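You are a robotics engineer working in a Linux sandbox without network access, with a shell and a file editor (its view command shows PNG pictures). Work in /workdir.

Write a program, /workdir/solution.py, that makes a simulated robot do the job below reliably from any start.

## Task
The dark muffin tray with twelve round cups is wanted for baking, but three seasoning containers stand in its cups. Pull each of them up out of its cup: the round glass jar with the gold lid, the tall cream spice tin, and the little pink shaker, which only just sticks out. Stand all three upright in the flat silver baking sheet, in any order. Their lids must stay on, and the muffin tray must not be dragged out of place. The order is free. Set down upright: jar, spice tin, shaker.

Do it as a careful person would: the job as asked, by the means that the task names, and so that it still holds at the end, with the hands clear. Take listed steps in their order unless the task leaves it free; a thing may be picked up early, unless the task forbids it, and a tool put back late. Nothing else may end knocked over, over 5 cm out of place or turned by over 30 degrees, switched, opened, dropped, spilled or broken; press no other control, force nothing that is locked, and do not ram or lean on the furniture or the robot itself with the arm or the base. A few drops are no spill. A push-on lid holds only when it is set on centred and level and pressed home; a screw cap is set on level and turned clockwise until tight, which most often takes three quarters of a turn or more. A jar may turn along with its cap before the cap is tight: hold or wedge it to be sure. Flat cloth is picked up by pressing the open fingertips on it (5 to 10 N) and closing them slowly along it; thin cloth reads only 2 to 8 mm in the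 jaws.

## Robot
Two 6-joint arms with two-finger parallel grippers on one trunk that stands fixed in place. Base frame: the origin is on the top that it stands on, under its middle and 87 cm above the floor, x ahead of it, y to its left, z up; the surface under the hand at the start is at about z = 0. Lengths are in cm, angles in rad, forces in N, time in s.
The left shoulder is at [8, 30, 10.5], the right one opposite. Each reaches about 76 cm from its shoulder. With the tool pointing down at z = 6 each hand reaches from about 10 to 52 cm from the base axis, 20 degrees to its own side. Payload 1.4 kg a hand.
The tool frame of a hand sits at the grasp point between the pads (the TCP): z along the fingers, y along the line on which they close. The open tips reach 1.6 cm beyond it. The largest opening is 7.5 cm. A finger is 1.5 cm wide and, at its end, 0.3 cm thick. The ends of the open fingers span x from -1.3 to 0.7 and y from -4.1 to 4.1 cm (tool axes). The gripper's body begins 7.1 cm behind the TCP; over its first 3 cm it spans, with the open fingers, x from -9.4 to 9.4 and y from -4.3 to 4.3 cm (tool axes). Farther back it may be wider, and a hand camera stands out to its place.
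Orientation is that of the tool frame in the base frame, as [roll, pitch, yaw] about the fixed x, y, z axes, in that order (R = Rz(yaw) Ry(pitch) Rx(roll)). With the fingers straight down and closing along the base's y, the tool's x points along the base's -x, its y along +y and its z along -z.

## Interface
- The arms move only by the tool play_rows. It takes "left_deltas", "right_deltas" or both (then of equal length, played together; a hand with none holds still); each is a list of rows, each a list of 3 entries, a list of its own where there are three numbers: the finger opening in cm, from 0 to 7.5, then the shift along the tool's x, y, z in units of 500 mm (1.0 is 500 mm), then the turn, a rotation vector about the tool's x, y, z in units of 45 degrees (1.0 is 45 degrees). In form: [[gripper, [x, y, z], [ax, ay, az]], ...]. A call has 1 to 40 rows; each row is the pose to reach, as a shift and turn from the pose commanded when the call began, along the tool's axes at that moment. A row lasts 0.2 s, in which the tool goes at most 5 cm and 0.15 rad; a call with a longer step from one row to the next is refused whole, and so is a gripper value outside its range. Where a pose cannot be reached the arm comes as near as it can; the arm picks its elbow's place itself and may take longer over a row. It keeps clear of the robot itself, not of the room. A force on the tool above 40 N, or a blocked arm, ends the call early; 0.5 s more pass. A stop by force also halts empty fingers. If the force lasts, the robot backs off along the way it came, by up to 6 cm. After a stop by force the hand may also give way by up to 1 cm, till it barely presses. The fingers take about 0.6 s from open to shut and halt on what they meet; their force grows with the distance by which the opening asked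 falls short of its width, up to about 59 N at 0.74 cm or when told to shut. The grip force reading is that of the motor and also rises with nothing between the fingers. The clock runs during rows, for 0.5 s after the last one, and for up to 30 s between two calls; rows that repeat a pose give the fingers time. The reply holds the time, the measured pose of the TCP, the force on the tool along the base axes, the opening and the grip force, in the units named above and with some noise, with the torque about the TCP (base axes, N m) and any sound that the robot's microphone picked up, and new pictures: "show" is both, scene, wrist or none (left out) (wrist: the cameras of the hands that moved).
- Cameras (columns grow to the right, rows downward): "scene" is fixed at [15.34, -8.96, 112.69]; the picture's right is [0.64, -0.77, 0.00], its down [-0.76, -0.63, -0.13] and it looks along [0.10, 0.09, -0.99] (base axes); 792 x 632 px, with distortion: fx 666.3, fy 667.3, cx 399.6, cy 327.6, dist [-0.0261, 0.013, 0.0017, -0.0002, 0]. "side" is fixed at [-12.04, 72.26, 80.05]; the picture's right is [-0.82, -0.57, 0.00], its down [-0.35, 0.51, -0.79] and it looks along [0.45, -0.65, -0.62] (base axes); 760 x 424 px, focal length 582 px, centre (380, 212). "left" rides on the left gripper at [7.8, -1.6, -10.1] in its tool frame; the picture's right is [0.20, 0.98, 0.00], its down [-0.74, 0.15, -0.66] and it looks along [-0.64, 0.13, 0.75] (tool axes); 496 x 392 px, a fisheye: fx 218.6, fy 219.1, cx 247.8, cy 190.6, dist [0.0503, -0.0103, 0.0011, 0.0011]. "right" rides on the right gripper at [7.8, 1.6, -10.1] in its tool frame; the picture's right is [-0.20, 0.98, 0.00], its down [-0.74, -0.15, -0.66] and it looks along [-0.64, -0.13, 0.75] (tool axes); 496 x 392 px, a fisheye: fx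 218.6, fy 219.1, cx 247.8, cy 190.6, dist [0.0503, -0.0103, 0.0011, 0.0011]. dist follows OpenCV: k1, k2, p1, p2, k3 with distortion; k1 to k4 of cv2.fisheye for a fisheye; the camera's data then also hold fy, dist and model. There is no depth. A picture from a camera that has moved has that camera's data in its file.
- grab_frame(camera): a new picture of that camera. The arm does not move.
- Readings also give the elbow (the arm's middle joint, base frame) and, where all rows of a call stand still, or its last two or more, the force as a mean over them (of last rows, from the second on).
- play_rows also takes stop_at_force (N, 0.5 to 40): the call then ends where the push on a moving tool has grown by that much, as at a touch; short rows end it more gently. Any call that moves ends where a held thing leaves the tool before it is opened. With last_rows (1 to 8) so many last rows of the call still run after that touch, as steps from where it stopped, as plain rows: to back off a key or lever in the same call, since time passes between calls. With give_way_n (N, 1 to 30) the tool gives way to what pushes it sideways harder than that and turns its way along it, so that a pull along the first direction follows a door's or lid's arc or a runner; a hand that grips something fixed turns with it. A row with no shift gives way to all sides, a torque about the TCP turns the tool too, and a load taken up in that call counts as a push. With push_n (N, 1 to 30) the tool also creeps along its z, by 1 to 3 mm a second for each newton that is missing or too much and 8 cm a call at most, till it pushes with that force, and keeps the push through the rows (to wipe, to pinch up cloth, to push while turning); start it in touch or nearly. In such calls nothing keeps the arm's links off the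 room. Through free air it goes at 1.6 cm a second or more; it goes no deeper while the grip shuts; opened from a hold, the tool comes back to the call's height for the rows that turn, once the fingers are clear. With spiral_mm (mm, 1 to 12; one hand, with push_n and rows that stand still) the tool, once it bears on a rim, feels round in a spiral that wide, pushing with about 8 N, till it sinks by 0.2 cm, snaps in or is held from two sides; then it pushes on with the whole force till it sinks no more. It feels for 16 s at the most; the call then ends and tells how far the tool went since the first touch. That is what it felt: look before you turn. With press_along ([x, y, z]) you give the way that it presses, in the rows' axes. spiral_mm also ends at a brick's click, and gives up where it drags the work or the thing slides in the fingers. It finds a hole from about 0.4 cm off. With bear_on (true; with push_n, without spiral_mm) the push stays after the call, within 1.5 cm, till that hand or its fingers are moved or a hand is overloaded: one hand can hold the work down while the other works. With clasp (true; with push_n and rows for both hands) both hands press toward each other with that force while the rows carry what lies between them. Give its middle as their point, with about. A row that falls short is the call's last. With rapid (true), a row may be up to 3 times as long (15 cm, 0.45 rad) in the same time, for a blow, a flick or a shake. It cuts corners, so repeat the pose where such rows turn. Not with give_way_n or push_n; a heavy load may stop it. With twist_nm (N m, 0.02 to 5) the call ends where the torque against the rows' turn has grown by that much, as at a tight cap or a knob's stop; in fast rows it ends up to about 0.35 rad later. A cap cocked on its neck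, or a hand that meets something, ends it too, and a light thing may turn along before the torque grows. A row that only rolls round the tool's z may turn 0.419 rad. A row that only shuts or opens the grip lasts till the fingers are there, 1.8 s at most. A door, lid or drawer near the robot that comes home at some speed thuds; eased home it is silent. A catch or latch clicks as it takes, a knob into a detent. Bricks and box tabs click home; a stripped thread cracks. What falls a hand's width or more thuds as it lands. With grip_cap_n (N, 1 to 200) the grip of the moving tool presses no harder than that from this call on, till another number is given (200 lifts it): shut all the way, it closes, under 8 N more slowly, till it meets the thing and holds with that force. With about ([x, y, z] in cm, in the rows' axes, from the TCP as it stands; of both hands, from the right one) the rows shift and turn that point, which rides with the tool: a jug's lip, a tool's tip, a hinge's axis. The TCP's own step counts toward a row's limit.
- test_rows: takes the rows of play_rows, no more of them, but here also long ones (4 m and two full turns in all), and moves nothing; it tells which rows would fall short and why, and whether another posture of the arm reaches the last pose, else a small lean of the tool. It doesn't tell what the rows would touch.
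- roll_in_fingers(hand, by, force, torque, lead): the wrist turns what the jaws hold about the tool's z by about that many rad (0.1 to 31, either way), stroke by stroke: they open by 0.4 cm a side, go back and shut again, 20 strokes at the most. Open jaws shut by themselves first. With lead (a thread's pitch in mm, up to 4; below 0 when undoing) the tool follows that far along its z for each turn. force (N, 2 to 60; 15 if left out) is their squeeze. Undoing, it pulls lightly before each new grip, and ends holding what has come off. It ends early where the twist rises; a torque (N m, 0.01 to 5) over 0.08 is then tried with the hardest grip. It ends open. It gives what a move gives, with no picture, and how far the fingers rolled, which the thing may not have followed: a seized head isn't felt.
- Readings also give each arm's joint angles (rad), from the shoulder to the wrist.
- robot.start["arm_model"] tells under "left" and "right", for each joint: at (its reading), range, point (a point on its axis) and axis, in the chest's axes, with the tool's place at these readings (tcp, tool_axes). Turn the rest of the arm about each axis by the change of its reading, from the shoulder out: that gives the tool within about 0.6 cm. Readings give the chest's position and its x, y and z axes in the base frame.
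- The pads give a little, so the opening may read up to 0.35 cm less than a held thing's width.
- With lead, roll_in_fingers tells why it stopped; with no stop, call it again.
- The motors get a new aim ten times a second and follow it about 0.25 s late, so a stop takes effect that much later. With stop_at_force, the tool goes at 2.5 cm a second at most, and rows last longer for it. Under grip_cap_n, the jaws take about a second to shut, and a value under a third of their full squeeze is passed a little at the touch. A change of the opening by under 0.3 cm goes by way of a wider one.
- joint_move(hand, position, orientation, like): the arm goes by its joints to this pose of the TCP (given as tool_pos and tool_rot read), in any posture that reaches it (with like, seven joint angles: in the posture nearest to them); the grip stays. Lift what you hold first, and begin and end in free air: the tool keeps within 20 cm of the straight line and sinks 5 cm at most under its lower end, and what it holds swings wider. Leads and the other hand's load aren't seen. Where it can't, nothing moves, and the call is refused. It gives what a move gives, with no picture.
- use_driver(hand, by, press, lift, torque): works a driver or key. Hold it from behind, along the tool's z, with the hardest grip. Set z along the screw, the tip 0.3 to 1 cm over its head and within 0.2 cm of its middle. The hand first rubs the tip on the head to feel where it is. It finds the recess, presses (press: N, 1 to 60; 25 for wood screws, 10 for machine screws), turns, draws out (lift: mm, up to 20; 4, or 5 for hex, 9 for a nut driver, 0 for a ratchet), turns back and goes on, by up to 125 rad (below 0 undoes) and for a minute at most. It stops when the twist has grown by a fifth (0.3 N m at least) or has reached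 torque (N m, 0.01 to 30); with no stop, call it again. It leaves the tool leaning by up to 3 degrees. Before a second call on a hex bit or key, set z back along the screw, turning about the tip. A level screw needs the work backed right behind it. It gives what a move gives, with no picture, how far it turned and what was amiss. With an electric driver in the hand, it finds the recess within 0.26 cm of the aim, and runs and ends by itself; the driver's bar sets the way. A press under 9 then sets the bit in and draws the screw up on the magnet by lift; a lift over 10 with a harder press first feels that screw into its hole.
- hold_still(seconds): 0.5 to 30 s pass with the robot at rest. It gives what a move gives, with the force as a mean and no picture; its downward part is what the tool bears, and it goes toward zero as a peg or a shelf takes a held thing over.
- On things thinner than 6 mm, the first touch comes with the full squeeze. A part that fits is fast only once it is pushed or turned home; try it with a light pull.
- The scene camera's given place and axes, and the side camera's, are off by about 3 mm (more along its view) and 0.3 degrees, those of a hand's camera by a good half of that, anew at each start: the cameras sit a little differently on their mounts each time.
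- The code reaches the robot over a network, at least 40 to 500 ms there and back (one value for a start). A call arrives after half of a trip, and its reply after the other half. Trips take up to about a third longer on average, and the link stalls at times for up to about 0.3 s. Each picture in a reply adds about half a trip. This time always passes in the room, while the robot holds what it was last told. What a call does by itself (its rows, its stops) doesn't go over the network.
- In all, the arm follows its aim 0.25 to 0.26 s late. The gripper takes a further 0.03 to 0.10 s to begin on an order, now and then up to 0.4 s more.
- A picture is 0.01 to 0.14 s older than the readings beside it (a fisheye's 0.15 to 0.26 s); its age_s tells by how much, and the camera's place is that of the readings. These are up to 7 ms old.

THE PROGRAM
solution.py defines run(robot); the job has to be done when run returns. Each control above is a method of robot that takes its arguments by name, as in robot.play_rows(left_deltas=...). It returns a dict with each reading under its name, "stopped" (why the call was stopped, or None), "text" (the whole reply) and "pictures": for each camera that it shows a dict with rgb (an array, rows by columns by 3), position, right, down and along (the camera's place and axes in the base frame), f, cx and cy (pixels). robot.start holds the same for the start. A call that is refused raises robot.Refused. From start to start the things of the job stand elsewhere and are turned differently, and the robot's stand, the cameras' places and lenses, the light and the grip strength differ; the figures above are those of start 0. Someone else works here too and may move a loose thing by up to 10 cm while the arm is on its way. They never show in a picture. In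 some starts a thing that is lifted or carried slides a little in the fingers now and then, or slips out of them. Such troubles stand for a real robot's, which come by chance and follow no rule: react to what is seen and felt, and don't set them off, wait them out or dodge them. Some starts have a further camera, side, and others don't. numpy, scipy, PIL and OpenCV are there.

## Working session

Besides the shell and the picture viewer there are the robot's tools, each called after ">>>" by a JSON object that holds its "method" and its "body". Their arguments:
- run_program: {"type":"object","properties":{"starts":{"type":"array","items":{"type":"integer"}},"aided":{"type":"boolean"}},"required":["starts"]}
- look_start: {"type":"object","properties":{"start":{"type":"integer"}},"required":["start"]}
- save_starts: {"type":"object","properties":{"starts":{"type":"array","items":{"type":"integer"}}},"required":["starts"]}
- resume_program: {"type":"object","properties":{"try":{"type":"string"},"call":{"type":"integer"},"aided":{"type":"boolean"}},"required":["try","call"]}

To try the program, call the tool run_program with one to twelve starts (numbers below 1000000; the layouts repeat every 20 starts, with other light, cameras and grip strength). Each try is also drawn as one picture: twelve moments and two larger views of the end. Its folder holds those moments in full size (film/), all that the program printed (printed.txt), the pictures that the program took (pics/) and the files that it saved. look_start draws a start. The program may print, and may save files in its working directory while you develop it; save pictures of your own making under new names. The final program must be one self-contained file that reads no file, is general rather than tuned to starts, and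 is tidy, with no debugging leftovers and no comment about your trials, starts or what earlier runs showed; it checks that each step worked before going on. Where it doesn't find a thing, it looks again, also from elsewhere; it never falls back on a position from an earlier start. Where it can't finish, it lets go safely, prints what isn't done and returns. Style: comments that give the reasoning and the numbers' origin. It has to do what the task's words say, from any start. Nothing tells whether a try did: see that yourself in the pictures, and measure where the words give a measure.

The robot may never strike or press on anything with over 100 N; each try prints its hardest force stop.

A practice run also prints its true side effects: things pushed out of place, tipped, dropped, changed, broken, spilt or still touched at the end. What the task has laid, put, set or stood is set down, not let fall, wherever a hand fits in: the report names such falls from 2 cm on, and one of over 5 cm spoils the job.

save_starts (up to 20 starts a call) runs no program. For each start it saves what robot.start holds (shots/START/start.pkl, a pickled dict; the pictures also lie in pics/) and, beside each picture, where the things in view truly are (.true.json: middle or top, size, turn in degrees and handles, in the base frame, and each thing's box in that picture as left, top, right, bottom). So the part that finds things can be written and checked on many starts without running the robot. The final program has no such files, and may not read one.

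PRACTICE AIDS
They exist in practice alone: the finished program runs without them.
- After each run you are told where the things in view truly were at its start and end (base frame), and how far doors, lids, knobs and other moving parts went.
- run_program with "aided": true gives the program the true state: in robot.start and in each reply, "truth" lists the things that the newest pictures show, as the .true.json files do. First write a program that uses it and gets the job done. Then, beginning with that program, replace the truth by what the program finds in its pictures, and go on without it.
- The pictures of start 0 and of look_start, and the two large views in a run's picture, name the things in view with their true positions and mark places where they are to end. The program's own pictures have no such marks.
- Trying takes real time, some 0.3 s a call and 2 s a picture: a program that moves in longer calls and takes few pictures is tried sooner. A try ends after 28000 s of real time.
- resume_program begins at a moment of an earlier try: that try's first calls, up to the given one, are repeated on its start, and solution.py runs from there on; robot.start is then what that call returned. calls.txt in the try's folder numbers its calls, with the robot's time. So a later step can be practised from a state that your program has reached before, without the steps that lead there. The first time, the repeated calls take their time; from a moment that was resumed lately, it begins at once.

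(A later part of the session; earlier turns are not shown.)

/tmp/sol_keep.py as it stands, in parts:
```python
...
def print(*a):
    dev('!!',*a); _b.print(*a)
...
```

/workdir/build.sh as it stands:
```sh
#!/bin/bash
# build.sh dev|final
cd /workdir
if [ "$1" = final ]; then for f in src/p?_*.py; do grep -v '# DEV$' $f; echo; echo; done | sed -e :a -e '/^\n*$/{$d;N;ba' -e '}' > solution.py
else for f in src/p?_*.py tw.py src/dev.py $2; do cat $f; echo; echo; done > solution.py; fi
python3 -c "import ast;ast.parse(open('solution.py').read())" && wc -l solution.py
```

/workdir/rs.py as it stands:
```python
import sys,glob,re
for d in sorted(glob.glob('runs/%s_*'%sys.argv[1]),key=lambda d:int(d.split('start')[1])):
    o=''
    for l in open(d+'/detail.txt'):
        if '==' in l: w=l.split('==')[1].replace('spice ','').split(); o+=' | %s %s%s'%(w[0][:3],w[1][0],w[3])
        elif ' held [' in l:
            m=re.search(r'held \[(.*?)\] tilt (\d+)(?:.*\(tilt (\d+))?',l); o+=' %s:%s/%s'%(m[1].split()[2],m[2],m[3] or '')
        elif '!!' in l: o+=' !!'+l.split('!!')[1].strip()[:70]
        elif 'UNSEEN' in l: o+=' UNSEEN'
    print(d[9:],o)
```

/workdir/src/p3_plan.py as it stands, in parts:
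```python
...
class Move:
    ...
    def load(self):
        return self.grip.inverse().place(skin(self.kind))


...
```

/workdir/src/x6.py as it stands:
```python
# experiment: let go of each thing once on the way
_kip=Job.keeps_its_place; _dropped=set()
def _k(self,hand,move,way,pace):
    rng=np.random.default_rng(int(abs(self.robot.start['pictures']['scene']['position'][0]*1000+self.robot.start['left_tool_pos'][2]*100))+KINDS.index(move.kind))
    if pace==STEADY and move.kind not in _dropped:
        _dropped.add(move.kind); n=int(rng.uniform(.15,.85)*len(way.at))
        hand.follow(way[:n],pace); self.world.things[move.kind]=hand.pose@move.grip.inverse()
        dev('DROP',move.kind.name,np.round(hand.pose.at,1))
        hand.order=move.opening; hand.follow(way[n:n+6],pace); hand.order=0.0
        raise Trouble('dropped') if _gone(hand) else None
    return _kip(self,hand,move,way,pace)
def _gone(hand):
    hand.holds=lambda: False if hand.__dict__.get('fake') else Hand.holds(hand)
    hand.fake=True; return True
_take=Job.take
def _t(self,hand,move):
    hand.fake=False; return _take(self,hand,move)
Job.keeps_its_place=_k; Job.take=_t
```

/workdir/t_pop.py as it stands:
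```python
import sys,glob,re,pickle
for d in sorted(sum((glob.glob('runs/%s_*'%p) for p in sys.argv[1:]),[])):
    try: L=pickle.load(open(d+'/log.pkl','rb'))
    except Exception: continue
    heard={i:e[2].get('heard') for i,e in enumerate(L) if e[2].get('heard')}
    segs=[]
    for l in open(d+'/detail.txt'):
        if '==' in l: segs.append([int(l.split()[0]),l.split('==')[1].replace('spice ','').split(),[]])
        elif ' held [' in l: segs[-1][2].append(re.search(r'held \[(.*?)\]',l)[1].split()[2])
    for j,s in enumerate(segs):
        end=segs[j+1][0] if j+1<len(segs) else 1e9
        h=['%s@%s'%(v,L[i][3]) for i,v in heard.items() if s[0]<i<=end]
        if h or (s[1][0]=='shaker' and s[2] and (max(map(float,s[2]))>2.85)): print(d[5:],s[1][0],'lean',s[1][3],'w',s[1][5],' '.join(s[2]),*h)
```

>>> {"method": "run_program", "body": {"starts": [150,151,152,153,154,155,156,157,158,159], "aided": true}}

```text
start 150: the program ran to its end; ended at 232 s after 95 calls; force stops 0; side effects: none; picture: runs/024_start150/film.png
truly, at the start (base frame, cm): clove jar middle [21.8, 13.3, 7.9], turned 180.0 degrees; baking sheet top [41.3, 52.7, 0.4], turned -136.0 degrees; flowered spice tin middle [38.3, 5.3, 7.5], turned -180.0 degrees; salt shaker middle [30.0, 21.3, 2.5], turned 180.0 degrees; salt shaker lid middle [30.0, 21.3, 4.9], turned 180.0 degrees; clove jar lid middle [22.0, 13.3, 12.4], turned 180.0 degrees; spice tin lid middle [38.3, 5.3, 12.4], turned -180.0 degrees; muffin tin middle [30.0, 9.3, 1.6], turned -90.0 degrees; baking tray middle [41.3, 52.7, 0.9], turned -136.0 degrees
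truly, at the end (base frame, cm): clove jar middle [43.0, 54.1, 5.3], turned -102.0 degrees; baking sheet top [41.3, 52.7, 0.4], turned -136.0 degrees; flowered spice tin middle [32.5, 46.7, 5.0], turned -148.0 degrees; salt shaker middle [36.7, 37.7, 2.5], turned -135.0 degrees; spice tin lid middle [32.5, 46.7, 9.8], turned -148.0 degrees; clove jar lid middle [43.0, 54.1, 9.8], turned -102.0 degrees; salt shaker lid middle [36.7, 37.7, 4.9], turned -135.0 degrees; baking tray middle [41.3, 52.7, 0.9], turned -136.0 degrees

start 151: the program ran to its end; ended at 262 s after 92 calls; force stops 0; side effects: none; picture: runs/024_start151/film.png
truly, at the start (base frame, cm): clove jar middle [35.1, -16.0, 7.9], turned 180.0 degrees; baking sheet top [34.9, 17.8, 0.4], turned 8.0 degrees; flowered spice tin middle [51.6, -24.0, 7.5], turned -180.0 degrees; salt shaker middle [43.3, -8.0, 2.5], turned 180.0 degrees; spice tin lid middle [51.6, -24.0, 12.4], turned -180.0 degrees; clove jar lid middle [35.3, -16.0, 12.4], turned 180.0 degrees; muffin tin middle [43.3, -20.0, 1.6], turned -90.0 degrees; baking tray middle [34.9, 17.8, 0.9], turned 8.0 degrees; salt shaker lid middle [43.3, -8.0, 4.9], turned 180.0 degrees
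truly, at the end (base frame, cm): clove jar middle [37.9, 14.0, 5.3], turned -143.0 degrees; baking sheet top [34.9, 17.8, 0.4], turned 8.0 degrees; flowered spice tin middle [26.8, 19.1, 5.0], turned -127.0 degrees; salt shaker middle [22.7, 8.4, 2.5], turned -112.0 degrees; spice tin lid middle [26.8, 19.1, 9.8], turned -127.0 degrees

start 152: the program ran to its end; ended at 221 s after 88 calls; force stops 0; side effects: none; picture: runs/024_start152/film.png
truly, at the start (base frame, cm): clove jar middle [30.1, -11.0, 7.9], turned 180.0 degrees; baking sheet top [36.0, 20.0, 0.4], turned -6.0 degrees; flowered spice tin middle [46.6, -19.0, 7.5], turned -180.0 degrees; salt shaker middle [38.3, -3.0, 2.5], turned 180.0 degrees; spice tin lid middle [46.6, -19.0, 12.4], turned -180.0 degrees; baking tray middle [36.0, 20.0, 0.9], turned -6.0 degrees; muffin tin middle [38.3, -15.0, 1.6], turned -90.0 degrees; clove jar lid middle [30.3, -11.0, 12.4], turned 180.0 degrees; salt shaker lid middle [38.3, -3.0, 4.9], turned 180.0 degrees
truly, at the end (base frame, cm): clove jar middle [26.4, 21.2, 5.3], turned -139.0 degrees; baking sheet top [36.0, 20.0, 0.4], turned -6.0 degrees; flowered spice tin middle [38.0, 15.0, 5.0], turned -111.0 degrees; salt shaker middle [21.8, 13.5, 2.5], turned -125.0 degrees; clove jar lid middle [26.4, 21.2, 9.8], turned -139.0 degrees

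start 153: the program ran to its end; ended at 224 s after 97 calls; force stops 0; side effects: none; picture: runs/024_start153/film.png
truly, at the start (base frame, cm): clove jar middle [21.8, -31.0, 7.9], turned 180.0 degrees; baking sheet top [46.0, 1.1, 0.4], turned -179.0 degrees; flowered spice tin middle [38.3, -39.0, 7.5], turned -180.0 degrees; salt shaker middle [30.0, -23.0, 2.5], turned 180.0 degrees; spice tin lid middle [38.3, -39.0, 12.4], turned -180.0 degrees; salt shaker lid middle [30.0, -23.0, 4.9], turned 180.0 degrees; muffin tin middle [30.0, -35.0, 1.6], turned -90.0 degrees; clove jar lid middle [22.0, -31.0, 12.4], turned 180.0 degrees; baking tray middle [46.0, 1.1, 0.9], turned -179.0 degrees
truly, at the end (base frame, cm): clove jar middle [36.1, 4.2, 5.3], turned -109.0 degrees; baking sheet top [46.0, 1.1, 0.4], turned -179.0 degrees; flowered spice tin middle [44.3, -3.8, 5.0], turned -146.0 degrees; salt shaker middle [32.9, -7.3, 2.5], turned -95.0 degrees; muffin tin middle [30.0, -35.0, 1.6], turned -90.0 degrees

start 154: the program ran to its end; ended at 265 s after 94 calls; force stops 0; side effects: none; picture: runs/024_start154/film.png
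truly, at the start (base frame, cm): clove jar middle [25.5, -11.0, 7.9], turned 180.0 degrees; baking sheet top [38.5, 30.2, 0.4], turned -36.0 degrees; flowered spice tin middle [42.0, -19.0, 7.5], turned -180.0 degrees; salt shaker middle [33.7, -3.0, 2.5], turned 180.0 degrees; spice tin lid middle [42.0, -19.0, 12.4], turned -180.0 degrees; baking tray middle [38.5, 30.2, 0.9], turned -36.0 degrees; muffin tin middle [33.7, -15.0, 1.6], turned -90.0 degrees; clove jar lid middle [25.7, -11.0, 12.4], turned 180.0 degrees; salt shaker lid middle [33.7, -3.0, 4.9], turned 180.0 degrees
truly, at the end (base frame, cm): clove jar middle [37.5, 31.4, 5.3], turned -117.0 degrees; baking sheet top [38.5, 30.2, 0.4], turned -36.0 degrees; flowered spice tin middle [43.5, 22.2, 5.0], turned -126.0 degrees; salt shaker middle [26.6, 32.6, 2.5], turned -112.0 degrees; salt shaker lid middle [26.6, 32.6, 4.9], turned -112.0 degrees; clove jar lid middle [37.5, 31.4, 9.8], turned -117.0 degrees

start 155: the program ran to its end; ended at 221 s after 92 calls; force stops 0; side effects: none; picture: runs/024_start155/film.png
truly, at the start (base frame, cm): clove jar middle [21.8, -24.9, 7.9], turned 180.0 degrees; baking sheet top [32.8, 20.8, 0.4], turned -117.0 degrees; flowered spice tin middle [38.3, -32.9, 7.5], turned -180.0 degrees; salt shaker middle [30.0, -16.9, 2.5], turned 180.0 degrees; spice tin lid middle [38.3, -32.9, 12.4], turned -180.0 degrees; salt shaker lid middle [30.0, -16.9, 4.9], turned 180.0 degrees; muffin tin middle [30.0, -28.9, 1.6], turned -90.0 degrees; baking tray middle [32.8, 20.8, 0.9], turned -117.0 degrees; clove jar lid middle [22.0, -24.9, 12.4], turned 180.0 degrees
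truly, at the end (base frame, cm): clove jar middle [33.2, 20.8, 5.3], turned -107.0 degrees; baking sheet top [32.8, 20.8, 0.4], turned -117.0 degrees; flowered spice tin middle [32.4, 9.6, 5.0], turned -93.0 degrees; salt shaker middle [23.6, 12.6, 2.5], turned -110.0 degrees; muffin tin middle [30.0, -28.9, 1.6], turned -90.0 degrees

start 156: the program ran to its end; ended at 212 s after 86 calls; force stops 0; side effects: none; picture: runs/024_start156/film.png
truly, at the start (base frame, cm): clove jar middle [26.0, -11.0, 7.9], turned 180.0 degrees; baking sheet top [28.7, 28.7, 0.4], turned -96.0 degrees; flowered spice tin middle [42.5, -19.0, 7.5], turned -180.0 degrees; salt shaker middle [34.2, -3.0, 2.5], turned 180.0 degrees; spice tin lid middle [42.5, -19.0, 12.4], turned -180.0 degrees; baking tray middle [28.7, 28.7, 0.9], turned -96.0 degrees; muffin tin middle [34.2, -15.0, 1.6], turned -90.0 degrees; clove jar lid middle [26.2, -11.0, 12.4], turned 180.0 degrees; salt shaker lid middle [34.2, -3.0, 4.9], turned 180.0 degrees
truly, at the end (base frame, cm): clove jar middle [23.3, 18.0, 5.3], turned -134.0 degrees; baking sheet top [28.7, 28.7, 0.4], turned -96.0 degrees; flowered spice tin middle [34.0, 14.5, 5.0], turned -79.0 degrees; salt shaker middle [28.5, 28.5, 2.5], turned 145.0 degrees; salt shaker lid middle [28.5, 28.5, 4.9], turned 145.0 degrees; baking tray middle [28.7, 28.7, 0.9], turned -96.0 degrees; clove jar lid middle [23.3, 18.0, 9.8], turned -134.0 degrees

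start 157: the program ran to its end; ended at 217 s after 90 calls; force stops 0; side effects: none; picture: runs/024_start157/film.png
truly, at the start (base frame, cm): clove jar middle [38.7, 11.0, 7.9], turned 0.0 degrees; baking sheet top [36.8, -28.6, 0.4], turned 136.0 degrees; flowered spice tin middle [22.2, 19.0, 7.5], turned 0.0 degrees; salt shaker middle [30.5, 3.0, 2.5], turned 0.0 degrees; baking tray middle [36.8, -28.6, 0.9], turned 136.0 degrees; clove jar lid middle [38.5, 11.0, 12.4], turned 0.0 degrees; spice tin lid middle [22.2, 19.0, 12.4], turned 0.0 degrees; muffin tin middle [30.5, 15.0, 1.6], turned 90.0 degrees; salt shaker lid middle [30.5, 3.0, 4.9], turned 0.0 degrees
truly, at the end (base frame, cm): clove jar middle [37.7, -22.4, 5.3], turned -44.0 degrees; baking sheet top [36.8, -28.6, 0.4], turned 136.0 degrees; flowered spice tin middle [32.8, -15.2, 5.0], turned -60.0 degrees; salt shaker middle [25.5, -24.5, 2.5], turned 76.0 degrees; salt shaker lid middle [25.5, -24.5, 4.9], turned 76.0 degrees; baking tray middle [36.8, -28.6, 0.9], turned 136.0 degrees

start 158: the program ran to its end; ended at 247 s after 91 calls; force stops 0; side effects: none; picture: runs/024_start158/film.png
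truly, at the start (base frame, cm): clove jar middle [29.1, -11.0, 7.9], turned 180.0 degrees; baking sheet top [38.7, 29.1, 0.4], turned 30.0 degrees; flowered spice tin middle [45.6, -19.0, 7.5], turned -180.0 degrees; salt shaker middle [37.3, -3.0, 2.5], turned 180.0 degrees; baking tray middle [38.7, 29.1, 0.9], turned 30.0 degrees; spice tin lid middle [45.6, -19.0, 12.4], turned -180.0 degrees; muffin tin middle [37.3, -15.0, 1.6], turned -90.0 degrees; clove jar lid middle [29.3, -11.0, 12.4], turned 180.0 degrees; salt shaker lid middle [37.3, -3.0, 4.9], turned 180.0 degrees
truly, at the end (base frame, cm): clove jar middle [28.5, 25.5, 5.3], turned -139.0 degrees; baking sheet top [38.7, 29.1, 0.4], turned 30.0 degrees; flowered spice tin middle [31.3, 16.6, 5.0], turned -89.0 degrees; salt shaker middle [39.9, 26.6, 2.5], turned 83.0 degrees; clove jar lid middle [28.5, 25.5, 9.8], turned -139.0 degrees

start 159: the program ran to its end; ended at 283 s after 103 calls; force stops 0; side effects: none; picture: runs/024_start159/film.png
truly, at the start (base frame, cm): clove jar middle [21.8, -19.1, 7.9], turned 180.0 degrees; baking sheet top [40.5, 15.3, 0.4], turned 164.0 degrees; flowered spice tin middle [38.3, -27.1, 7.5], turned -180.0 degrees; salt shaker middle [30.0, -11.1, 2.5], turned 180.0 degrees; spice tin lid middle [38.3, -27.1, 12.4], turned -180.0 degrees; muffin tin middle [30.0, -23.1, 1.6], turned -90.0 degrees; clove jar lid middle [22.0, -19.1, 12.4], turned 180.0 degrees; baking tray middle [40.5, 15.3, 0.9], turned 164.0 degrees; salt shaker lid middle [30.0, -11.1, 4.9], turned 180.0 degrees
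truly, at the end (base frame, cm): clove jar middle [33.9, 12.5, 5.3], turned -149.0 degrees; baking sheet top [40.5, 15.3, 0.4], turned 164.0 degrees; flowered spice tin middle [46.1, 8.8, 5.0], turned -105.0 degrees; salt shaker middle [31.0, 22.6, 2.5], turned -179.0 degrees; salt shaker lid middle [31.0, 22.6, 4.9], turned -179.0 degrees
```

```bash
cd /workdir && export OMP_NUM_THREADS=1; python3 t_pop.py 024 2>&1 | tail -15; grep -h '!!' runs/024_*/detail.txt; python3 rs.py 024 | tail -40; cat runs/024_*/printed.txt | head
```

```text
024_start157 shaker lean 15 w 2.8 2.6 2.6 2.8 2.9
start150  | tin l29 4.1:1/0 4.1:1/0 4.:2/0 4.:0/1 4.1:0/0 | jar l33 5.:2/2 4.9:2/3 5.:1/2 4.9:0/2 5.:0/2 4.9:0/2 4.7:4/2 4.7:4/2 5.:1/1 | sha l14 2.6:2/0 2.7:0/1 2.7:1/1
start151  | jar r44 5.1:2/2 5.1:1/1 4.9:2/1 4.9:4/0 4.8:4/0 4.9:6/1 | tin r29 4.1:1/0 4.1:1/0 4.1:1/1 4.1:0/0 4.:1/0 | sha r20 2.4:1/0 2.4:1/0 2.7:0/1 2.8:0/1
start152  | jar r42 4.9:2/2 4.9:2/2 4.7:2/1 4.6:5/0 4.7:5/0 4.9:1/0 | tin r29 3.9:1/0 4.:0/0 4.:1/0 4.:2/0 | sha r25 2.6:0/0 2.6:1/0 2.6:2/0 2.6:1/0
start153  | tin r20 4.:1/1 4.5:2/1 5.3:1/1 5.3:1/1 5.3:1/1 5.3:0/0 | sha r10 2.4:2/0 2.7:3/3 2.8:3/3 | jar l50 6.4:20/19 6.4:20/19 6.4:19/18 6.4:15/15 6.3:13/12 6.3:8/6 6.3:1/0 6.3:2/2
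start154  | jar l39 4.9:2/2 5.:2/2 5.:2/2 4.8:3/1 4.7:4/1 4.7:4/1 4.7:6/0 4.9:2/0 | tin r44 3.8:0/0 3.8:0/0 3.7:1/0 3.6:1/0 | sha l15 2.5:2/0 2.6:1/0 2.7:1/0 2.7:1/1
start155  | sha r15 2.6:2/0 2.6:0/1 2.6:0/2 2.6:0/1 | jar l39 5.:1/0 5.:1/1 5.:1/0 5.:1/0 4.7:6/1 4.7:5/0 4.9:8/3 | tin r29 3.9:0/0 3.8:1/0 3.8:2/0 3.7:2/0
start156  | jar r38 4.8:1/2 4.8:1/2 4.8:0/1 4.7:4/0 4.8:1/0 | sha l14 2.4:2/0 2.4:0/0 2.5:1/3 2.4:1/2 | tin r29 4.:0/0 4.:1/0 4.:2/0 4.:2/0
start157  | jar r40 4.9:3/1 4.8:3/0 4.6:5/0 4.8:1/0 4.6:4/1 4.8:1/0 | sha r15 2.6:2/0 2.6:1/0 2.8:3/5 2.9:3/4 | tin l25 3.9:1/0 3.9:0/0 3.8:2/0 3.8:3/0
start158  | jar r42 5.:2/2 5.2:0/0 5.:4/0 5.:6/0 4.9:5/0 5.1:2/0 | tin r29 4.:0/0 3.8:0/0 3.8:1/1 3.9:0/0 | sha l14 2.6:2/0 2.8:1/3 2.8:2/5 2.8:2/5
start159  | jar l44 4.9:2/2 4.9:2/2 4.9:1/1 4.9:1/1 4.9:0/0 4.8:2/0 4.9:2/1 | tin r35 3.7:1/0 3.7:1/0 3.7:3/0 3.7:3/0 | sha l24 2.6:0/0 2.6:0/0 2.6:0/1 2.6:0/1
```

```bash
cd /workdir && export OMP_NUM_THREADS=1; cat t_pop.py; grep -n -A32 '== shaker' runs/024_start157/detail.txt | cut -c1-220; python3 - <<'E'
import pickle
L=pickle.load(open('runs/024_start157/log.pkl','rb'))
for i,(n,kw,r,t) in enumerate(L):
    if r.get('heard'): print(i,t,r['heard'])
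E
```

```text
import sys,glob,re,pickle
for d in sorted(sum((glob.glob('runs/%s_*'%p) for p in sys.argv[1:]),[])):
    try: L=pickle.load(open(d+'/log.pkl','rb'))
    except Exception: continue
    heard={i:e[2].get('heard') for i,e in enumerate(L) if e[2].get('heard')}
    segs=[]
    for l in open(d+'/detail.txt'):
        if '==' in l: segs.append([int(l.split()[0]),l.split('==')[1].replace('spice ','').split(),[]])
        elif ' held [' in l: segs[-1][2].append(re.search(r'held \[(.*?)\]',l)[1].split()[2])
    for j,s in enumerate(segs):
        end=segs[j+1][0] if j+1<len(segs) else 1e9
        h=['%s@%s'%(v,L[i][3]) for i,v in heard.items() if s[0]<i<=end]
        if h or (s[1][0]=='shaker' and s[2] and (max(map(float,s[2]))>2.85)): print(d[5:],s[1][0],'lean',s[1][3],'w',s[1][5],' '.join(s[2]),*h)
53: 39 survey == shaker right lean 15 w 2.8 
54- 40 pre    r t116 [28.1  3.  13.1] err [0.08 0.15 0.43] 0.7 F [-2.7, -4.5, -2.5] op 3.7 g 0.1  
55- 42 pre    look 0.99 [ 0.19  0.21 -0.09] [ 0.2 -0.4 -0.2]
56- 42 pre    thing q 0.51 TRUE d[-0. -0.  0.] ang 0 (tilt 0)
57- 43 mid    r t122 [29.1  2.8  8.4] err [-0.1  -0.06  0.09] 0.1 F [2.2, 2.8, 1.4] op 3.7 g 0.1  
58- 44 mid    look 0.99 [-0.05  0.06  0.12] [ 0.  -0.2  0.1]
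59- 44 mid    thing q 0.42 TRUE d[-0.  -0.   0.1] ang 0 (tilt 0)
60- 45 in     r t124 [30.4  2.8  4. ] err [ 0.1  -0.04 -0.01] 0.2 F [-0.7, 0.5, 1.8] op 3.7 g 0.1  
61- 46 in     r t126 [30.5  2.9  3. ] err [-0.11 -0.01  0.01] 0.4 F [-2.4, -2.8, 0.5] op 3.7 g 0.0  
62- 47 grip   r t128 [30.5  2.8  3. ] err [ 0.03 -0.02  0.  ] 0.1 F [-1.7, -1.8, 1.7] op 2.72 g 50.7  
63- 48 lift   r t130 [30.6  2.9  7.9] err [ 0.12  0.09 -0.3 ] 0.3 F [-0.5, 0.1, -2.4] op 2.72 g 50.6  
64- 49 lift   held [-0.4 -0.1  2.6] tilt 2 TRUE d[0.1 0.1 0.2] ang 2 (tilt 0)
65- 50 carry  r t133 [ 28.7 -10.7   7.6] err [-0.02 -0.08  0.06] 0.4 F [2.3, 2.0, 1.0] op 2.72 g 50.7  
66- 51 carry  held [-0.4 -0.1  2.6] tilt 1 TRUE d[-0.   0.2 -0.2] ang 1 (tilt 0)
67- 52 carry  r t139 [ 25.4 -25.    6.7] err [ 0.06 -0.07 -0.02] 0.3 F [2.1, 1.2, 0.1] op 2.72 g 50.8  
68- 53 carry  held [-0.5 -0.   2.8] tilt 3 TRUE d[-0.5  0.2 -0.3] ang 2 (tilt 5)
69- 55 down   r t143 [ 25.1 -25.1   4.8] err [-0.11 -0.02  0.  ] 0.1 F [0.0, 0.2, 1.2] op 2.72 g 51.4  
70- 56 down   r t144 [ 25.1 -25.1   4.4] err [ 0.03 -0.02  0.05] 0.1 F [0.2, 1.3, 1.6] op 2.72 g 51.0  
71- 57 down   r t146 [ 25.2 -25.1   4. ] err [ 0.06  0.02 -0.04] 0.1 F [-0.7, 1.8, 0.7] op 2.72 g 50.7  
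72- 58 down   r t147 [ 25.2 -25.1   3.6] err [ 0.   -0.02 -0.  ] 0.0 F [-0.1, 1.1, 0.2] op 2.72 g 51.1  
73- 59 down   r t148 [ 25.2 -25.1   3.2] err [0.01 0.02 0.02] 0.0 F [-1.0, 1.1, 1.9] op 2.72 g 51.0  
74- 60 down   r t149 [ 25.1 -25.1   3. ] err [-0.08 -0.03  0.16] 0.1 F [-1.3, 0.1, 7.9] op 2.72 g 51.0  
75- 61 down   held [-0.5 -0.   2.9] tilt 3 TRUE d[-0.5  0.3 -0.4] ang 2 (tilt 4)
76- 62 down   r t152 [ 25.1 -25.1   3. ] err [0.01 0.   0.05] 0.1 F [0.0, 0.6, -0.1] op 4.7 g 0.0  
77- 63 back   r t155 [ 24.5 -27.9  12.3] err [ 0.09  0.02 -0.28] 0.5 F [-1.3, 0.7, -0.9] op 4.7 g 0.2  
78- 64 survey r t164 [ 11.  -57.5  22.7] err [ 0.17  0.06 -0.28] 1.2 F [0.2, 1.0, -1.4] op 4.7 g 0.1  
79- 65 survey quick jar q 0.47 [ 37.7 -22.6   0.4] TRUE d[-0.2 -0.1 -0. ] ang 0 (tilt 0)
80- 65 survey quick spice tin q 0.53 [22.4 18.8  3.1] TRUE d[-0.1  0.   0. ] ang 1 (tilt 0)
81- 65 survey quick shaker q 0.29 [ 25.5 -24.6   0.4] TRUE d[-0.2 -0.   0. ] ang 0 (tilt 0)
82- 65 survey tray [30.8 14.9] sheet [ 36.9 -28.9] -44
83- 65 survey    jar  [ 37.7 -22.6   0.4] tilt 0 TRUE d[-0.2 -0.1 -0. ] ang 0 (tilt 0)
84- 65 survey    spice tin  [22.4 18.8  3.1] tilt 1 TRUE d[-0.1  0.   0. ] ang 1 (tilt 0)
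85- 65 survey    shaker  [ 25.5 -24.6   0.4] tilt 0 TRUE d[-0.2 -0.   0. ] ang 0 (tilt 0)
```

```bash
cd /workdir && ./build.sh dev src/x6.py && cat rd.py
```

```text
1804 solution.py
import sys,glob,re
# compact story of a run
for d in sorted(glob.glob('runs/%s*'%sys.argv[1]),key=lambda d:int(d.split('start')[1])):
    print('---',d[5:]); o=''
    for l in open(d+'/detail.txt'):
        l=re.sub(r'\s+',' ',l.strip()).replace('spice ','').replace('[ ','[').replace(' ]',']').replace('TRUE ',''); w=l.split(' ',2)
        if len(w)<3: print(l); continue
        m=re.search(r'd\[(.*?)\] ang (\d+)',l); bad=m and (max(abs(float(x)) for x in m[1].split())>1.2 or int(m[2])>12)
        if '==' in l: print(o); o=w[0]+' '+w[2]
        elif '!!' in l: o+=' |'+w[0]+w[2].replace('Trouble: ','').replace('the ','')[2:60]
        elif w[2].startswith('close') or (bad and not w[2].startswith('quick') and 'tilt' in l and not w[2].startswith('held') and w[1]!='survey'): o+=' |'+w[0]+' '+w[2]
        elif bad and w[2].startswith('held'): o+=' |'+w[0]+' held '+m[0]
        elif 'UNSEEN' in l: o+=' UNSEEN'
    print(o)
```

>>> {"method": "run_program", "body": {"starts": [130,131,132,133,134,135], "aided": true}}

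```text
start 130: the program ran to its end; ended at 422 s after 146 calls; force stops 0; side effects: flower tin tipped; flower tin was dropped, not set down; picture: runs/025_start130/film.png
truly, at the start (base frame, cm): clove jar middle [21.8, 13.3, 7.9], turned 180.0 degrees; baking sheet top [41.3, 52.7, 0.4], turned -136.0 degrees; flowered spice tin middle [38.3, 5.3, 7.5], turned -180.0 degrees; salt shaker middle [30.0, 21.3, 2.5], turned 180.0 degrees; salt shaker lid middle [30.0, 21.3, 4.9], turned 180.0 degrees; clove jar lid middle [22.0, 13.3, 12.4], turned 180.0 degrees; spice tin lid middle [38.3, 5.3, 12.4], turned -180.0 degrees; muffin tin middle [30.0, 9.3, 1.6], turned -90.0 degrees; baking tray middle [41.3, 52.7, 0.9], turned -136.0 degrees
truly, at the end (base frame, cm): clove jar middle [32.0, 48.3, 5.3], turned -120.0 degrees; baking sheet top [41.3, 52.7, 0.4], turned -136.0 degrees; flowered spice tin middle [52.2, 12.6, 2.6], turned -172.0 degrees; salt shaker middle [42.9, 54.3, 2.5], turned -26.0 degrees; clove jar lid middle [32.0, 48.3, 9.8], turned -120.0 degrees; salt shaker lid middle [42.9, 54.3, 4.9], turned -26.0 degrees; baking tray middle [41.3, 52.7, 0.9], turned -136.0 degrees
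Trouble: dropped.
Trouble: dropped.
Trouble: dropped.
Not done: the spice tin does not stand on the baking sheet.

start 131: the program ran to its end; ended at 553 s after 157 calls; force stops 0; side effects: salt pot tipped; picture: runs/025_start131/film.png
truly, at the start (base frame, cm): clove jar middle [35.1, -16.0, 7.9], turned 180.0 degrees; baking sheet top [34.9, 17.8, 0.4], turned 8.0 degrees; flowered spice tin middle [51.6, -24.0, 7.5], turned -180.0 degrees; salt shaker middle [43.3, -8.0, 2.5], turned 180.0 degrees; spice tin lid middle [51.6, -24.0, 12.4], turned -180.0 degrees; clove jar lid middle [35.3, -16.0, 12.4], turned 180.0 degrees; muffin tin middle [43.3, -20.0, 1.6], turned -90.0 degrees; baking tray middle [34.9, 17.8, 0.9], turned 8.0 degrees; salt shaker lid middle [43.3, -8.0, 4.9], turned 180.0 degrees
truly, at the end (base frame, cm): clove jar middle [35.6, 13.7, 5.3], turned -149.0 degrees; baking sheet top [34.9, 17.8, 0.4], turned 8.0 degrees; flowered spice tin middle [24.7, 19.2, 5.0], turned -126.0 degrees; salt shaker middle [22.5, 9.1, 2.1], turned 105.0 degrees; spice tin lid middle [24.7, 19.2, 9.8], turned -126.0 degrees
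Trouble: dropped.
Trouble: dropped.
Trouble: dropped.
Trouble: the shaker is not where it was.
Trouble: the shaker is not where it was.
Trouble: the shaker is not where it was.
Not done: the shaker does not stand on the baking sheet.

start 132: the program ran to its end; ended at 351 s after 110 calls; force stops 0; side effects: flower tin tipped; flower tin/cap was pushed out of place; flower tin/cap came off; picture: runs/025_start132/film.png
truly, at the start (base frame, cm): clove jar middle [30.1, -11.0, 7.9], turned 180.0 degrees; baking sheet top [36.0, 20.0, 0.4], turned -6.0 degrees; flowered spice tin middle [46.6, -19.0, 7.5], turned -180.0 degrees; salt shaker middle [38.3, -3.0, 2.5], turned 180.0 degrees; spice tin lid middle [46.6, -19.0, 12.4], turned -180.0 degrees; baking tray middle [36.0, 20.0, 0.9], turned -6.0 degrees; muffin tin middle [38.3, -15.0, 1.6], turned -90.0 degrees; clove jar lid middle [30.3, -11.0, 12.4], turned 180.0 degrees; salt shaker lid middle [38.3, -3.0, 4.9], turned 180.0 degrees
truly, at the end (base frame, cm): clove jar middle [28.5, 25.0, 5.3], turned -165.0 degrees; baking sheet top [36.0, 20.0, 0.4], turned -6.0 degrees; flowered spice tin middle [45.9, -11.2, 5.0], turned -147.0 degrees; salt shaker middle [37.9, 13.4, 2.5], turned 167.0 degrees; clove jar lid middle [28.5, 25.0, 9.8], turned -165.0 degrees
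Trouble: dropped.
Trouble: dropped.
Trouble: dropped.
Not done: the spice tin does not stand on the baking sheet.
Not done: the lid of the spice tin has come loose.

start 133: the program ran to its end; ended at 916 s after 285 calls; force stops 0; side effects: salt pot tipped; flower tin/cap was pushed out of place; flower tin/cap came off; picture: runs/025_start133/film.png
truly, at the start (base frame, cm): clove jar middle [21.8, -31.0, 7.9], turned 180.0 degrees; baking sheet top [46.0, 1.1, 0.4], turned -179.0 degrees; flowered spice tin middle [38.3, -39.0, 7.5], turned -180.0 degrees; salt shaker middle [30.0, -23.0, 2.5], turned 180.0 degrees; spice tin lid middle [38.3, -39.0, 12.4], turned -180.0 degrees; salt shaker lid middle [30.0, -23.0, 4.9], turned 180.0 degrees; muffin tin middle [30.0, -35.0, 1.6], turned -90.0 degrees; clove jar lid middle [22.0, -31.0, 12.4], turned 180.0 degrees; baking tray middle [46.0, 1.1, 0.9], turned -179.0 degrees
truly, at the end (base frame, cm): clove jar middle [36.0, 5.1, 5.3], turned -42.0 degrees; baking sheet top [46.0, 1.1, 0.4], turned -179.0 degrees; flowered spice tin middle [48.6, 0.5, 5.0], turned 85.0 degrees; salt shaker middle [39.5, -7.5, 2.1], turned 152.0 degrees; muffin tin middle [30.0, -35.0, 1.6], turned -90.0 degrees
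Trouble: dropped.
Trouble: dropped.
Trouble: dropped.
Trouble: there is no way to stand the shaker down.
Trouble: there is no way to stand the shaker down.
Trouble: there is no way to stand the shaker down.
Trouble: there is no way to stand the shaker down.
Trouble: the lid of the spice tin can't be pressed.
Trouble: the lid of the spice tin can't be pressed.
Not done: the shaker does not stand on the baking sheet.
Not done: the lid of the spice tin has come loose.

start 134: the program ran to its end; ended at 632 s after 200 calls; force stops 1, the hardest at 45 N; side effects: none; picture: runs/025_start134/film.png
truly, at the start (base frame, cm): clove jar middle [25.5, -11.0, 7.9], turned 180.0 degrees; baking sheet top [38.5, 30.2, 0.4], turned -36.0 degrees; flowered spice tin middle [42.0, -19.0, 7.5], turned -180.0 degrees; salt shaker middle [33.7, -3.0, 2.5], turned 180.0 degrees; spice tin lid middle [42.0, -19.0, 12.4], turned -180.0 degrees; baking tray middle [38.5, 30.2, 0.9], turned -36.0 degrees; muffin tin middle [33.7, -15.0, 1.6], turned -90.0 degrees; clove jar lid middle [25.7, -11.0, 12.4], turned 180.0 degrees; salt shaker lid middle [33.7, -3.0, 4.9], turned 180.0 degrees
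truly, at the end (base frame, cm): clove jar middle [38.5, 29.4, 5.3], turned -127.0 degrees; baking sheet top [39.7, 28.5, 0.4], turned -38.0 degrees; flowered spice tin middle [43.9, 19.9, 5.0], turned -43.0 degrees; salt shaker middle [28.2, 32.9, 2.5], turned -38.0 degrees; salt shaker lid middle [28.2, 32.9, 4.9], turned -38.0 degrees; clove jar lid middle [38.5, 29.4, 9.8], turned -127.0 degrees
Trouble: dropped.
Trouble: dropped.
Trouble: dropped.
Trouble: the left hand was stopped: stopped in row 4 (left hand): the force on the tool passed its limit at 45 N (the readings are from after the stop); the commanded pose is now the measured one.
Trouble: the left hand was stopped: stopped in row 7 (left hand): the held thing left the tool; the commanded pose is now the measured one.

start 135: the program ran to its end; ended at 713 s after 203 calls; force stops 2, the hardest at 40 N; side effects: none; picture: runs/025_start135/film.png
truly, at the start (base frame, cm): clove jar middle [21.8, -24.9, 7.9], turned 180.0 degrees; baking sheet top [32.8, 20.8, 0.4], turned -117.0 degrees; flowered spice tin middle [38.3, -32.9, 7.5], turned -180.0 degrees; salt shaker middle [30.0, -16.9, 2.5], turned 180.0 degrees; spice tin lid middle [38.3, -32.9, 12.4], turned -180.0 degrees; salt shaker lid middle [30.0, -16.9, 4.9], turned 180.0 degrees; muffin tin middle [30.0, -28.9, 1.6], turned -90.0 degrees; baking tray middle [32.8, 20.8, 0.9], turned -117.0 degrees; clove jar lid middle [22.0, -24.9, 12.4], turned 180.0 degrees
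truly, at the end (base frame, cm): clove jar middle [36.3, 23.3, 5.3], turned 43.0 degrees; baking sheet top [33.7, 18.7, 0.4], turned -118.0 degrees; flowered spice tin middle [26.9, 10.6, 5.0], turned -115.0 degrees; salt shaker middle [37.2, 14.3, 2.5], turned 79.0 degrees; muffin tin middle [30.0, -28.9, 1.6], turned -90.0 degrees; clove jar lid middle [36.3, 23.3, 9.8], turned 43.0 degrees
Trouble: dropped.
Trouble: dropped.
Trouble: the left hand was stopped: stopped in row 1 (left hand): the force on the tool passed its limit at 40 N (the readings are from after the stop); the commanded pose is now the measured one.
Trouble: the left hand was stopped: stopped in row 1 (left hand): the force on the tool passed its limit at 40 N (the readings are from after the stop); the commanded pose is now the measured one.
Trouble: the lid of the shaker can't be pressed.
Trouble: the shaker is not where it was.
Trouble: the lid of the shaker can't be pressed.
Trouble: dropped.
```

```bash
cd /workdir && python3 rd.py 025_ | cut -c1-700; grep -n -B14 -A6 'was stopped: stopped in row 4' runs/025_start134/detail.txt | cut -c1-200
```

```text
--- 025_start130

11 == tin left lean 30 w 3.5 |24 dropped. |30 close tin q 0.24 [47.3 12.2 2.6] d[-0. -0.1 -0.1] ang 1 (tilt 88)
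30 == jar left lean 38 w 6.2 |42 dropped. |48 close jar q 0.55 [26.6 12.9 3.2] d[-0. 0.1 -0.1] ang 1 (tilt 0) |50 close tin q 0.25 [47.3 12.2 2.6] d[-0. -0. -0.] ang 1 (tilt 88)
50 == jar left lean 40 w 6.2 |91 close tin q 0.26 [47.3 12.2 2.6] d[0. 0. -0.] ang 0 (tilt 88)
91 == shaker left lean 14 w 2.8 |103 dropped. |112 close tin q 0.25 [47.3 12.2 2.6] d[0. -0. -0.] ang 0 (tilt 88) |114 close shaker q 0.05 [25.6 16.7 3.3] d[-12.9 -13.2 3.3] ang 0 (tilt 0) |115 close shaker q 0.22 [38.5 30. 0.] d[-0. 0.1 0.] ang 0 (tilt 0)
115 == shaker left lean 15 w 3.4 |145 close tin q 0.25 [47.3 12.2 2.6] d[0. -0. -0.1] ang 1 (tilt 88) |146 Not done: tin does not stand on baking sheet.
--- 025_start131

8 == jar right lean 43 w 6.2 |20 dropped. |26 close jar q 0.41 [31.2 4.6 1.7] d[-0. -0. 0.] ang 2 (tilt 28)
26 == jar right lean 17 w 6.2
51 == tin right lean 29 w 3.5 |63 dropped. |69 close tin q 0.45 [35.6 -18.8 3.3] d[0. 0. 0.1] ang 0 (tilt 0)
69 == tin right lean 30 w 3.5
93 == shaker right lean 19 w 2.8 |105 dropped. |112 close shaker q 0.32 [28.1 9.1 2.2] d[-0.2 -0. 0.] ang 2 (tilt 89)
112 == shaker left lean 0 w 2.8 interim |132 close shaker q 0.13 [24.1 8.2 2.1] d[-0.1 -0.1 0.] ang 1 (tilt 89)
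132 == shaker left lean 50 w 2.8 |135 shaker is not where it was. |139 close shaker q 0.04 [24.1 8.1 2.1] d[-0.1 -0.2 0.] ang 1 (tilt 89) |140 close shaker q 0.13 [23.9 8.3 2.1] d[-0.3 -0. -0.] ang 0 (tilt 89)
140 == shaker left lean 49 w 2.8 |143 shaker is not where it was. |147 close shaker q 0.07 [24.1 8.1 2.1] d[-0.1 -0.1 0.] ang 1 (tilt 89) |148 close shaker q 0.11 [23.9 8.2 2.1] d[-0.3 -0. 0.] ang 1 (tilt 89)
148 == shaker left lean 49 w 2.8 |151 shaker is not where it was. |155 close shaker q 0.01 [24.1 8.1 2.1] d[-0.1 -0.2 0.] ang 1 (tilt 89) |156 close shaker q 0.13 [23.9 8.2 2.1] d[-0.3 -0. 0.] ang 0 (tilt 89) |157 Not done: shaker does not stand on baking sheet.
--- 025_start132

8 == jar right lean 43 w 6.2 |20 dropped. |26 close jar q 0.02 [29.6 5.7 1.] d[0.3 1.2 -1.3] ang 14 (tilt 20) |27 close jar q 0.19 [28.8 1.8 1.9] d[-0. -0.4 -1.3] ang 15 (tilt 20)
27 == jar right lean 16 w 6.2 |32 thing q 0.06 d[-0.1 -0.1 -1.2] ang 15 (tilt 20)
55 == tin right lean 29 w 3.5 |67 dropped. |90 close tin q 0.34 [43.7 -7.9 5.1] d[0.2 -0. -0.2] ang 90 (tilt 0)
90 == shaker left lean 19 w 2.8 |103 dropped. |109 close tin q 0.37 [43.7 -7.9 5.2] d[0.2 -0. -0.1] ang 90 (tilt 0) |110 Not done: tin does not stand on baking sheet. |110 Not done: lid of tin has come loose.
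--- 025_start133

8 == tin right lean 20 w 3.5 |20 dropped. |26 close tin q 0.29 [48.4 -28. 2.6] d[0.1 0.2 -0.1] ang 1 (tilt 88)
26 == shaker right lean 10 w 2.8 |38 dropped. |44 close tin q 0.30 [48.4 -28. 2.5] d[0.1 0.2 -0.1] ang 1 (tilt 88) |46 close shaker q 0.28 [37. -8.4 2.1] d[-0.1 0.2 0.] ang 0 (tilt 89)
46 == jar left lean 50 w 6.2 |60 dropped. |66 close jar q 0.41 [16.5 -15.3 2.8] d[-0.1 -0.2 -0.2] ang 0 (tilt 89) |68 close tin q 0.29 [48.4 -28. 2.5] d[0.1 0.2 -0.1] ang 1 (tilt 88) |70 close shaker q 0.32 [37.1 -8.4 2.1] d[-0.1 0.2 0.] ang 0 (tilt 89)
70 == jar left lean 49 w 6.2 |104 close tin q 0.29 [48.4 -28. 2.5] d[0.1 0.2 -0.1] ang 1 (tilt 88) |106 close shaker q 0.31 [37.1 -8.4 2.1] d[-0.1 0.2 0.] ang 0 (tilt 89)
106 == shaker right lean 10 w 2.8 interim |116 there is no way to stand shaker down. |123 close tin q 0.30 [48.4 -28. 2.5] d[0.1 0.2 -0.1] ang 1 (tilt 88) |125 close shaker q 0.30 [37.3 -8.7 2.1] d[-0. 0.2 0.] ang 0 (tilt 89)
125 == shaker right lean 10 w 2.8 interim |135 there is no way to stand shaker down. |142 close tin q 0.30 [48.4 -28. 2.5] d[0.1 0.1 -0.1] ang 1 (tilt 88) |144 close shaker q 0.29 [37.6 -8.8 2.1] d[-0.1 0.2 0.] ang 1 (tilt 89)
144 == shaker right lean 10 w 2.8 interim |154 there is no way to stand shaker down. |161 close tin q 0.30 [48.4 -28. 2.5] d[0.1 0.1 -0.1] ang 1 (tilt 88) |163 close shaker q 0.29 [37.8 -9. 2.1] d[-0.1 0.2 0.] ang 2 (tilt 89)
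163 == shaker right lean 10 w 2.8 interim |173 there is no way to stand shaker down. |180 close tin q 0.30 [48.4 -28. 2.5] d[0.1 0.2 -0.1] ang 1 (tilt 88) |182 close shaker q 0.29 [37.9 -9.4 2.1] d[-0.1 0.2 0.] ang 1 (tilt 89)
182 == tin right lean 20 w 3.5 interim |200 lid of tin can't be pressed. |205 close tin q 0.36 [23.6 -15.3 2.5] d[-0.3 0.2 -0.2] ang 90 (tilt 0) |207 close shaker q 0.30 [37.8 -9.4 2.1] d[-0.1 0.2 0.] ang 1 (tilt 89)
207 == tin left lean 20 w 3.5 interim |211 thing q 0.38 d[-0.3 0.4 0.2] ang 89 (tilt 0) |213 thing q 0.31 d[-0.7 0.5 0.2] ang 88 (tilt 0) |218 held d[-0.4 0.3 0.1] ang 90 |220 held d[0.1 -0.1 0.2] ang 93 |224 lid of tin can't be pressed. |229 close tin q 0.32 [21.7 -16.5 2.5] d[-0.1 0.3 -0.2] ang 89 (tilt 0) |231 close shaker q 0.29 [37.9 -9.4 2.1] d[-0.1 0.2 0.1] ang 1 (tilt 89)
231 == tin left lean 49 w 3.5 |235 thing q 0.13 d[-0.1 0.3 0.] ang 90 (tilt 0) |237 thing q 0.14 d[-0.1 0.3 -0.1] ang 90 (tilt 0) |242 held d[0.5 -1.4 -0.] ang 90 |244 held d[1.4 0. -1.3] ang 56 |246 held d[-0.5 0.4 -2.] ang 1 |259 held d[-0.6 0.3 -2.1] ang 0 |282 close tin q 0.18 [48.6 -0.2 0.4] d[-0.2 0.1 -0.] ang 0 (tilt 0) |284 close shaker q 0.35 [37.8 -9.4 2.1] d[-0.1 0.2 0.] ang 0 (tilt 89) |285 Not done: shaker does not stand on baking sheet. |285 Not done: lid of tin has come loose.
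--- 025_start134

8 == jar left lean 43 w 6.2 |21 dropped. |27 close jar q 0.48 [30.2 11.9 -0.] d[-0. -0.1 -0.1] ang 0 (tilt 0)
27 == jar left lean 45 w 6.2
55 == tin right lean 45 w 3.5 |67 dropped. |73 close tin q 0.35 [49.7 2.9 2.4] d[0. 0. 0.] ang 1 (tilt 81)
73 == shaker left lean 15 w 2.8 |85 dropped. |91 close tin q 0.35 [49.7 3. 2.4] d[-0.1 0.1 -0.] ang 1 (tilt 81) |93 close shaker q 0.37 [27.1 29.3 2.1] d[0.1 -0.3 0.] ang 0 (tilt 89)
93 == shaker left lean 10 w 2.8 interim |113 close tin q 0.35 [49.7 2.9 2.4] d[-0. 0. -0.] ang 1 (tilt 81) |115 close shaker q 0.52 [28.2 29.7 2.1] d[-0. -0.2 0.] ang 0 (tilt 89)
115 == shaker left lean 39 w 2.8 |122 left hand was stopped: stopped in row 4 (left hand): forc |127 close tin q 0.35 [49.8 2.1 2.3] d[0. 0.1 -0.] ang 2 (tilt 80) |129 close shaker q 0.56 [28.7 29.3 2.1] d[0. -0.3 0.] ang 0 (tilt 89)
129 == shaker left lean 39 w 2.8 |140 left hand was stopped: stopped in row 7 (left hand): held |146 close tin q 0.22 [50.4 1.3 1.8] d[0.1 -0.1 0.2] ang 7 (tilt 80) |148 close shaker q 0.29 [31.9 30.1 2.1] d[-0.2 -0.4 0.3] ang 0 (tilt 89)
148 == tin left lean 33 w 5.0 |174 close shaker q 0.29 [31.8 30.6 2.1] d[-0.2 0.1 0.3] ang 1 (tilt 89)
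174 == shaker left lean 40 w 2.8 |199 close shaker q 0.49 [28.7 32.3 0.4] d[0. -0.3 0.] ang 0 (tilt 0)
--- 025_start135

8 == tin right lean 20 w 3.5 |20 dropped. |26 close tin q 0.35 [29.4 5.2 0.5] d[0. 0.1 0.1] ang 0 (tilt 0)
26 == tin right lean 30 w 3.5
49 == shaker right lean 9 w 2.8 |61 dropped. |67 close shaker q 0.24 [34.7 5. 2.2] d[-0.1 0.1 0.1] ang 2 (tilt 89)
67 == shaker left lean 50 w 2.8 |75 left hand was stopped: stopped in row 1 (left hand): forc |81 close shaker q 0.15 [35.7 3.4 2.1] d[-0.1 0. 0.] ang 4 (tilt 89)
81 == shaker left lean 49 w 2.8 |89 left hand was stopped: stopped in row 1 (left hand): forc |91 lid of shaker can't be pressed. |95 close shaker q 0.16 [36.4 7. 2.2] d[-0.1 0.1 0.] ang 177 (tilt 89)
95 == shaker right lean 50 w 2.8 |100 thing q -0.06 d[-0.2 -0. 0.2] ang 178 (tilt 89) |100 shaker is not where it was. |100 lid of shaker can't be pressed. |105 close shaker q 0.18 [36.2 2.6 2.4] d[-0.4 0.4 0.2] ang 2 (tilt 89)
105 == shaker left lean 52 w 2.8 |145 close shaker q 0.33 [36.4 14.6 0.4] d[-0.2 0.1 -0.] ang 0 (tilt 0)
145 == jar left lean 39 w 6.2 |157 dropped. |163 close jar q 0.28 [34.3 -3.5 4.9] d[-0.2 -0.1 -0.1] ang 0 (tilt 99) |166 close shaker q 0.07 [36.4 14.5 0.4] d[-0.3 0. 0.] ang 0 (tilt 0) |167 close shaker q 0.09 [36.5 14.4 0.4] d[-0.1 -0.1 0.] ang 0 (tilt 0)
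167 == jar left lean 44 w 6.2 |200 close tin q 0.36 [26.1 11.1 0.5] d[0. 0.1 0.] ang 0 (tilt 0) |202 close shaker q 0.31 [36.3 14.9 0.4] d[-0.1 0.2 0.] ang 1 (tilt 0)
167-115 survey close shaker q 0.52 [28.2 29.7  2.1] TRUE d[-0.  -0.2  0. ] ang 0 (tilt 89)
168-115 survey tray [ 34.2 -15.3] sheet [39.1 29.7] -35
169-115 survey    jar  [37.6 30.7  0.4] tilt 1 TRUE d[-0.2 -0.2 -0. ] ang 1 (tilt 0)
170-115 survey    spice tin  [49.7  2.9  2.4] tilt 83 TRUE d[-0.  0. -0.] ang 1 (tilt 81)
171-115 survey    shaker  [28.2 29.7  2.1] tilt 89 TRUE d[-0.  -0.2  0. ] ang 0 (tilt 89)
172-115 survey == shaker left lean 39 w 2.8 
173-116 pre    l t381 [23.3 36.7 11. ] err [-0.35 -0.06  0.  ] 0.8 F [-0.2, -0.3, 1.2] op 3.71 g 0.0  
174-118 pre    look FAILED
175-118 pre    thing q 0.23 TRUE d[ 0.3 -0.2  0.1] ang 4 (tilt 89)
176-119 mid    l t385 [25.3 34.5  7.4] err [ 0.05 -0.02  0.03] 0.3 F [0.4, 3.5, -0.5] op 3.71 g 0.0  
177-120 mid    look FAILED
178-120 mid    thing q 0.46 TRUE d[ 0.1 -0.1 -0.4] ang 4 (tilt 89)
179-121 in     l t388 [27.  32.4  4.3] err [0.33 0.3  0.64] 2.5 F [-10.0, 6.0, 22.2] op 3.67 g 0.0  
180-122 in     l t389 [27.2 32.4  4.4] err [0.14 0.86 1.46] 3.1 F [-8.2, 2.6, 19.0] op 3.67 g 0.1 stopped in row 4 (left hand): the force on the tool passed its limit at 45 N (the readings are from af
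181:122 in     !! Trouble: the left hand was stopped: stopped in row 4 (left hand): the force on the tool passed its limit at 45 N (the readings are from after the stop); the commanded pose is now the
182-123 back   l t392 [23.1 37.9 11. ] err [ 0.19 -0.21 -0.39] 0.9 F [0.1, -2.7, -0.6] op 3.71 g 0.0  
183-124 survey l t397 [10.9 57.5 22.9] err [-0.   -0.05 -0.14] 0.8 F [1.8, -1.1, 0.2] op 3.71 g 0.1  
184-125 survey quick jar q 0.32 [38.1 29.9  0.4] TRUE d[-0.1 -0.3 -0. ] ang 0 (tilt 0)
185-125 survey quick spice tin q 0.29 [49.9  2.2  2.3] TRUE d[ 0.   0.2 -0.1] ang 1 (tilt 80)
186-126 survey l t410 [36.3 10.9 22.6] err [-0.08  0.19 -0.4 ] 0.5 F [-2.7, 2.3, -3.5] op 3.71 g 0.0  
187-127 survey look 0.84 [-0.02  0.13 -0.13] [ 0.2 -0.   0.1]
```

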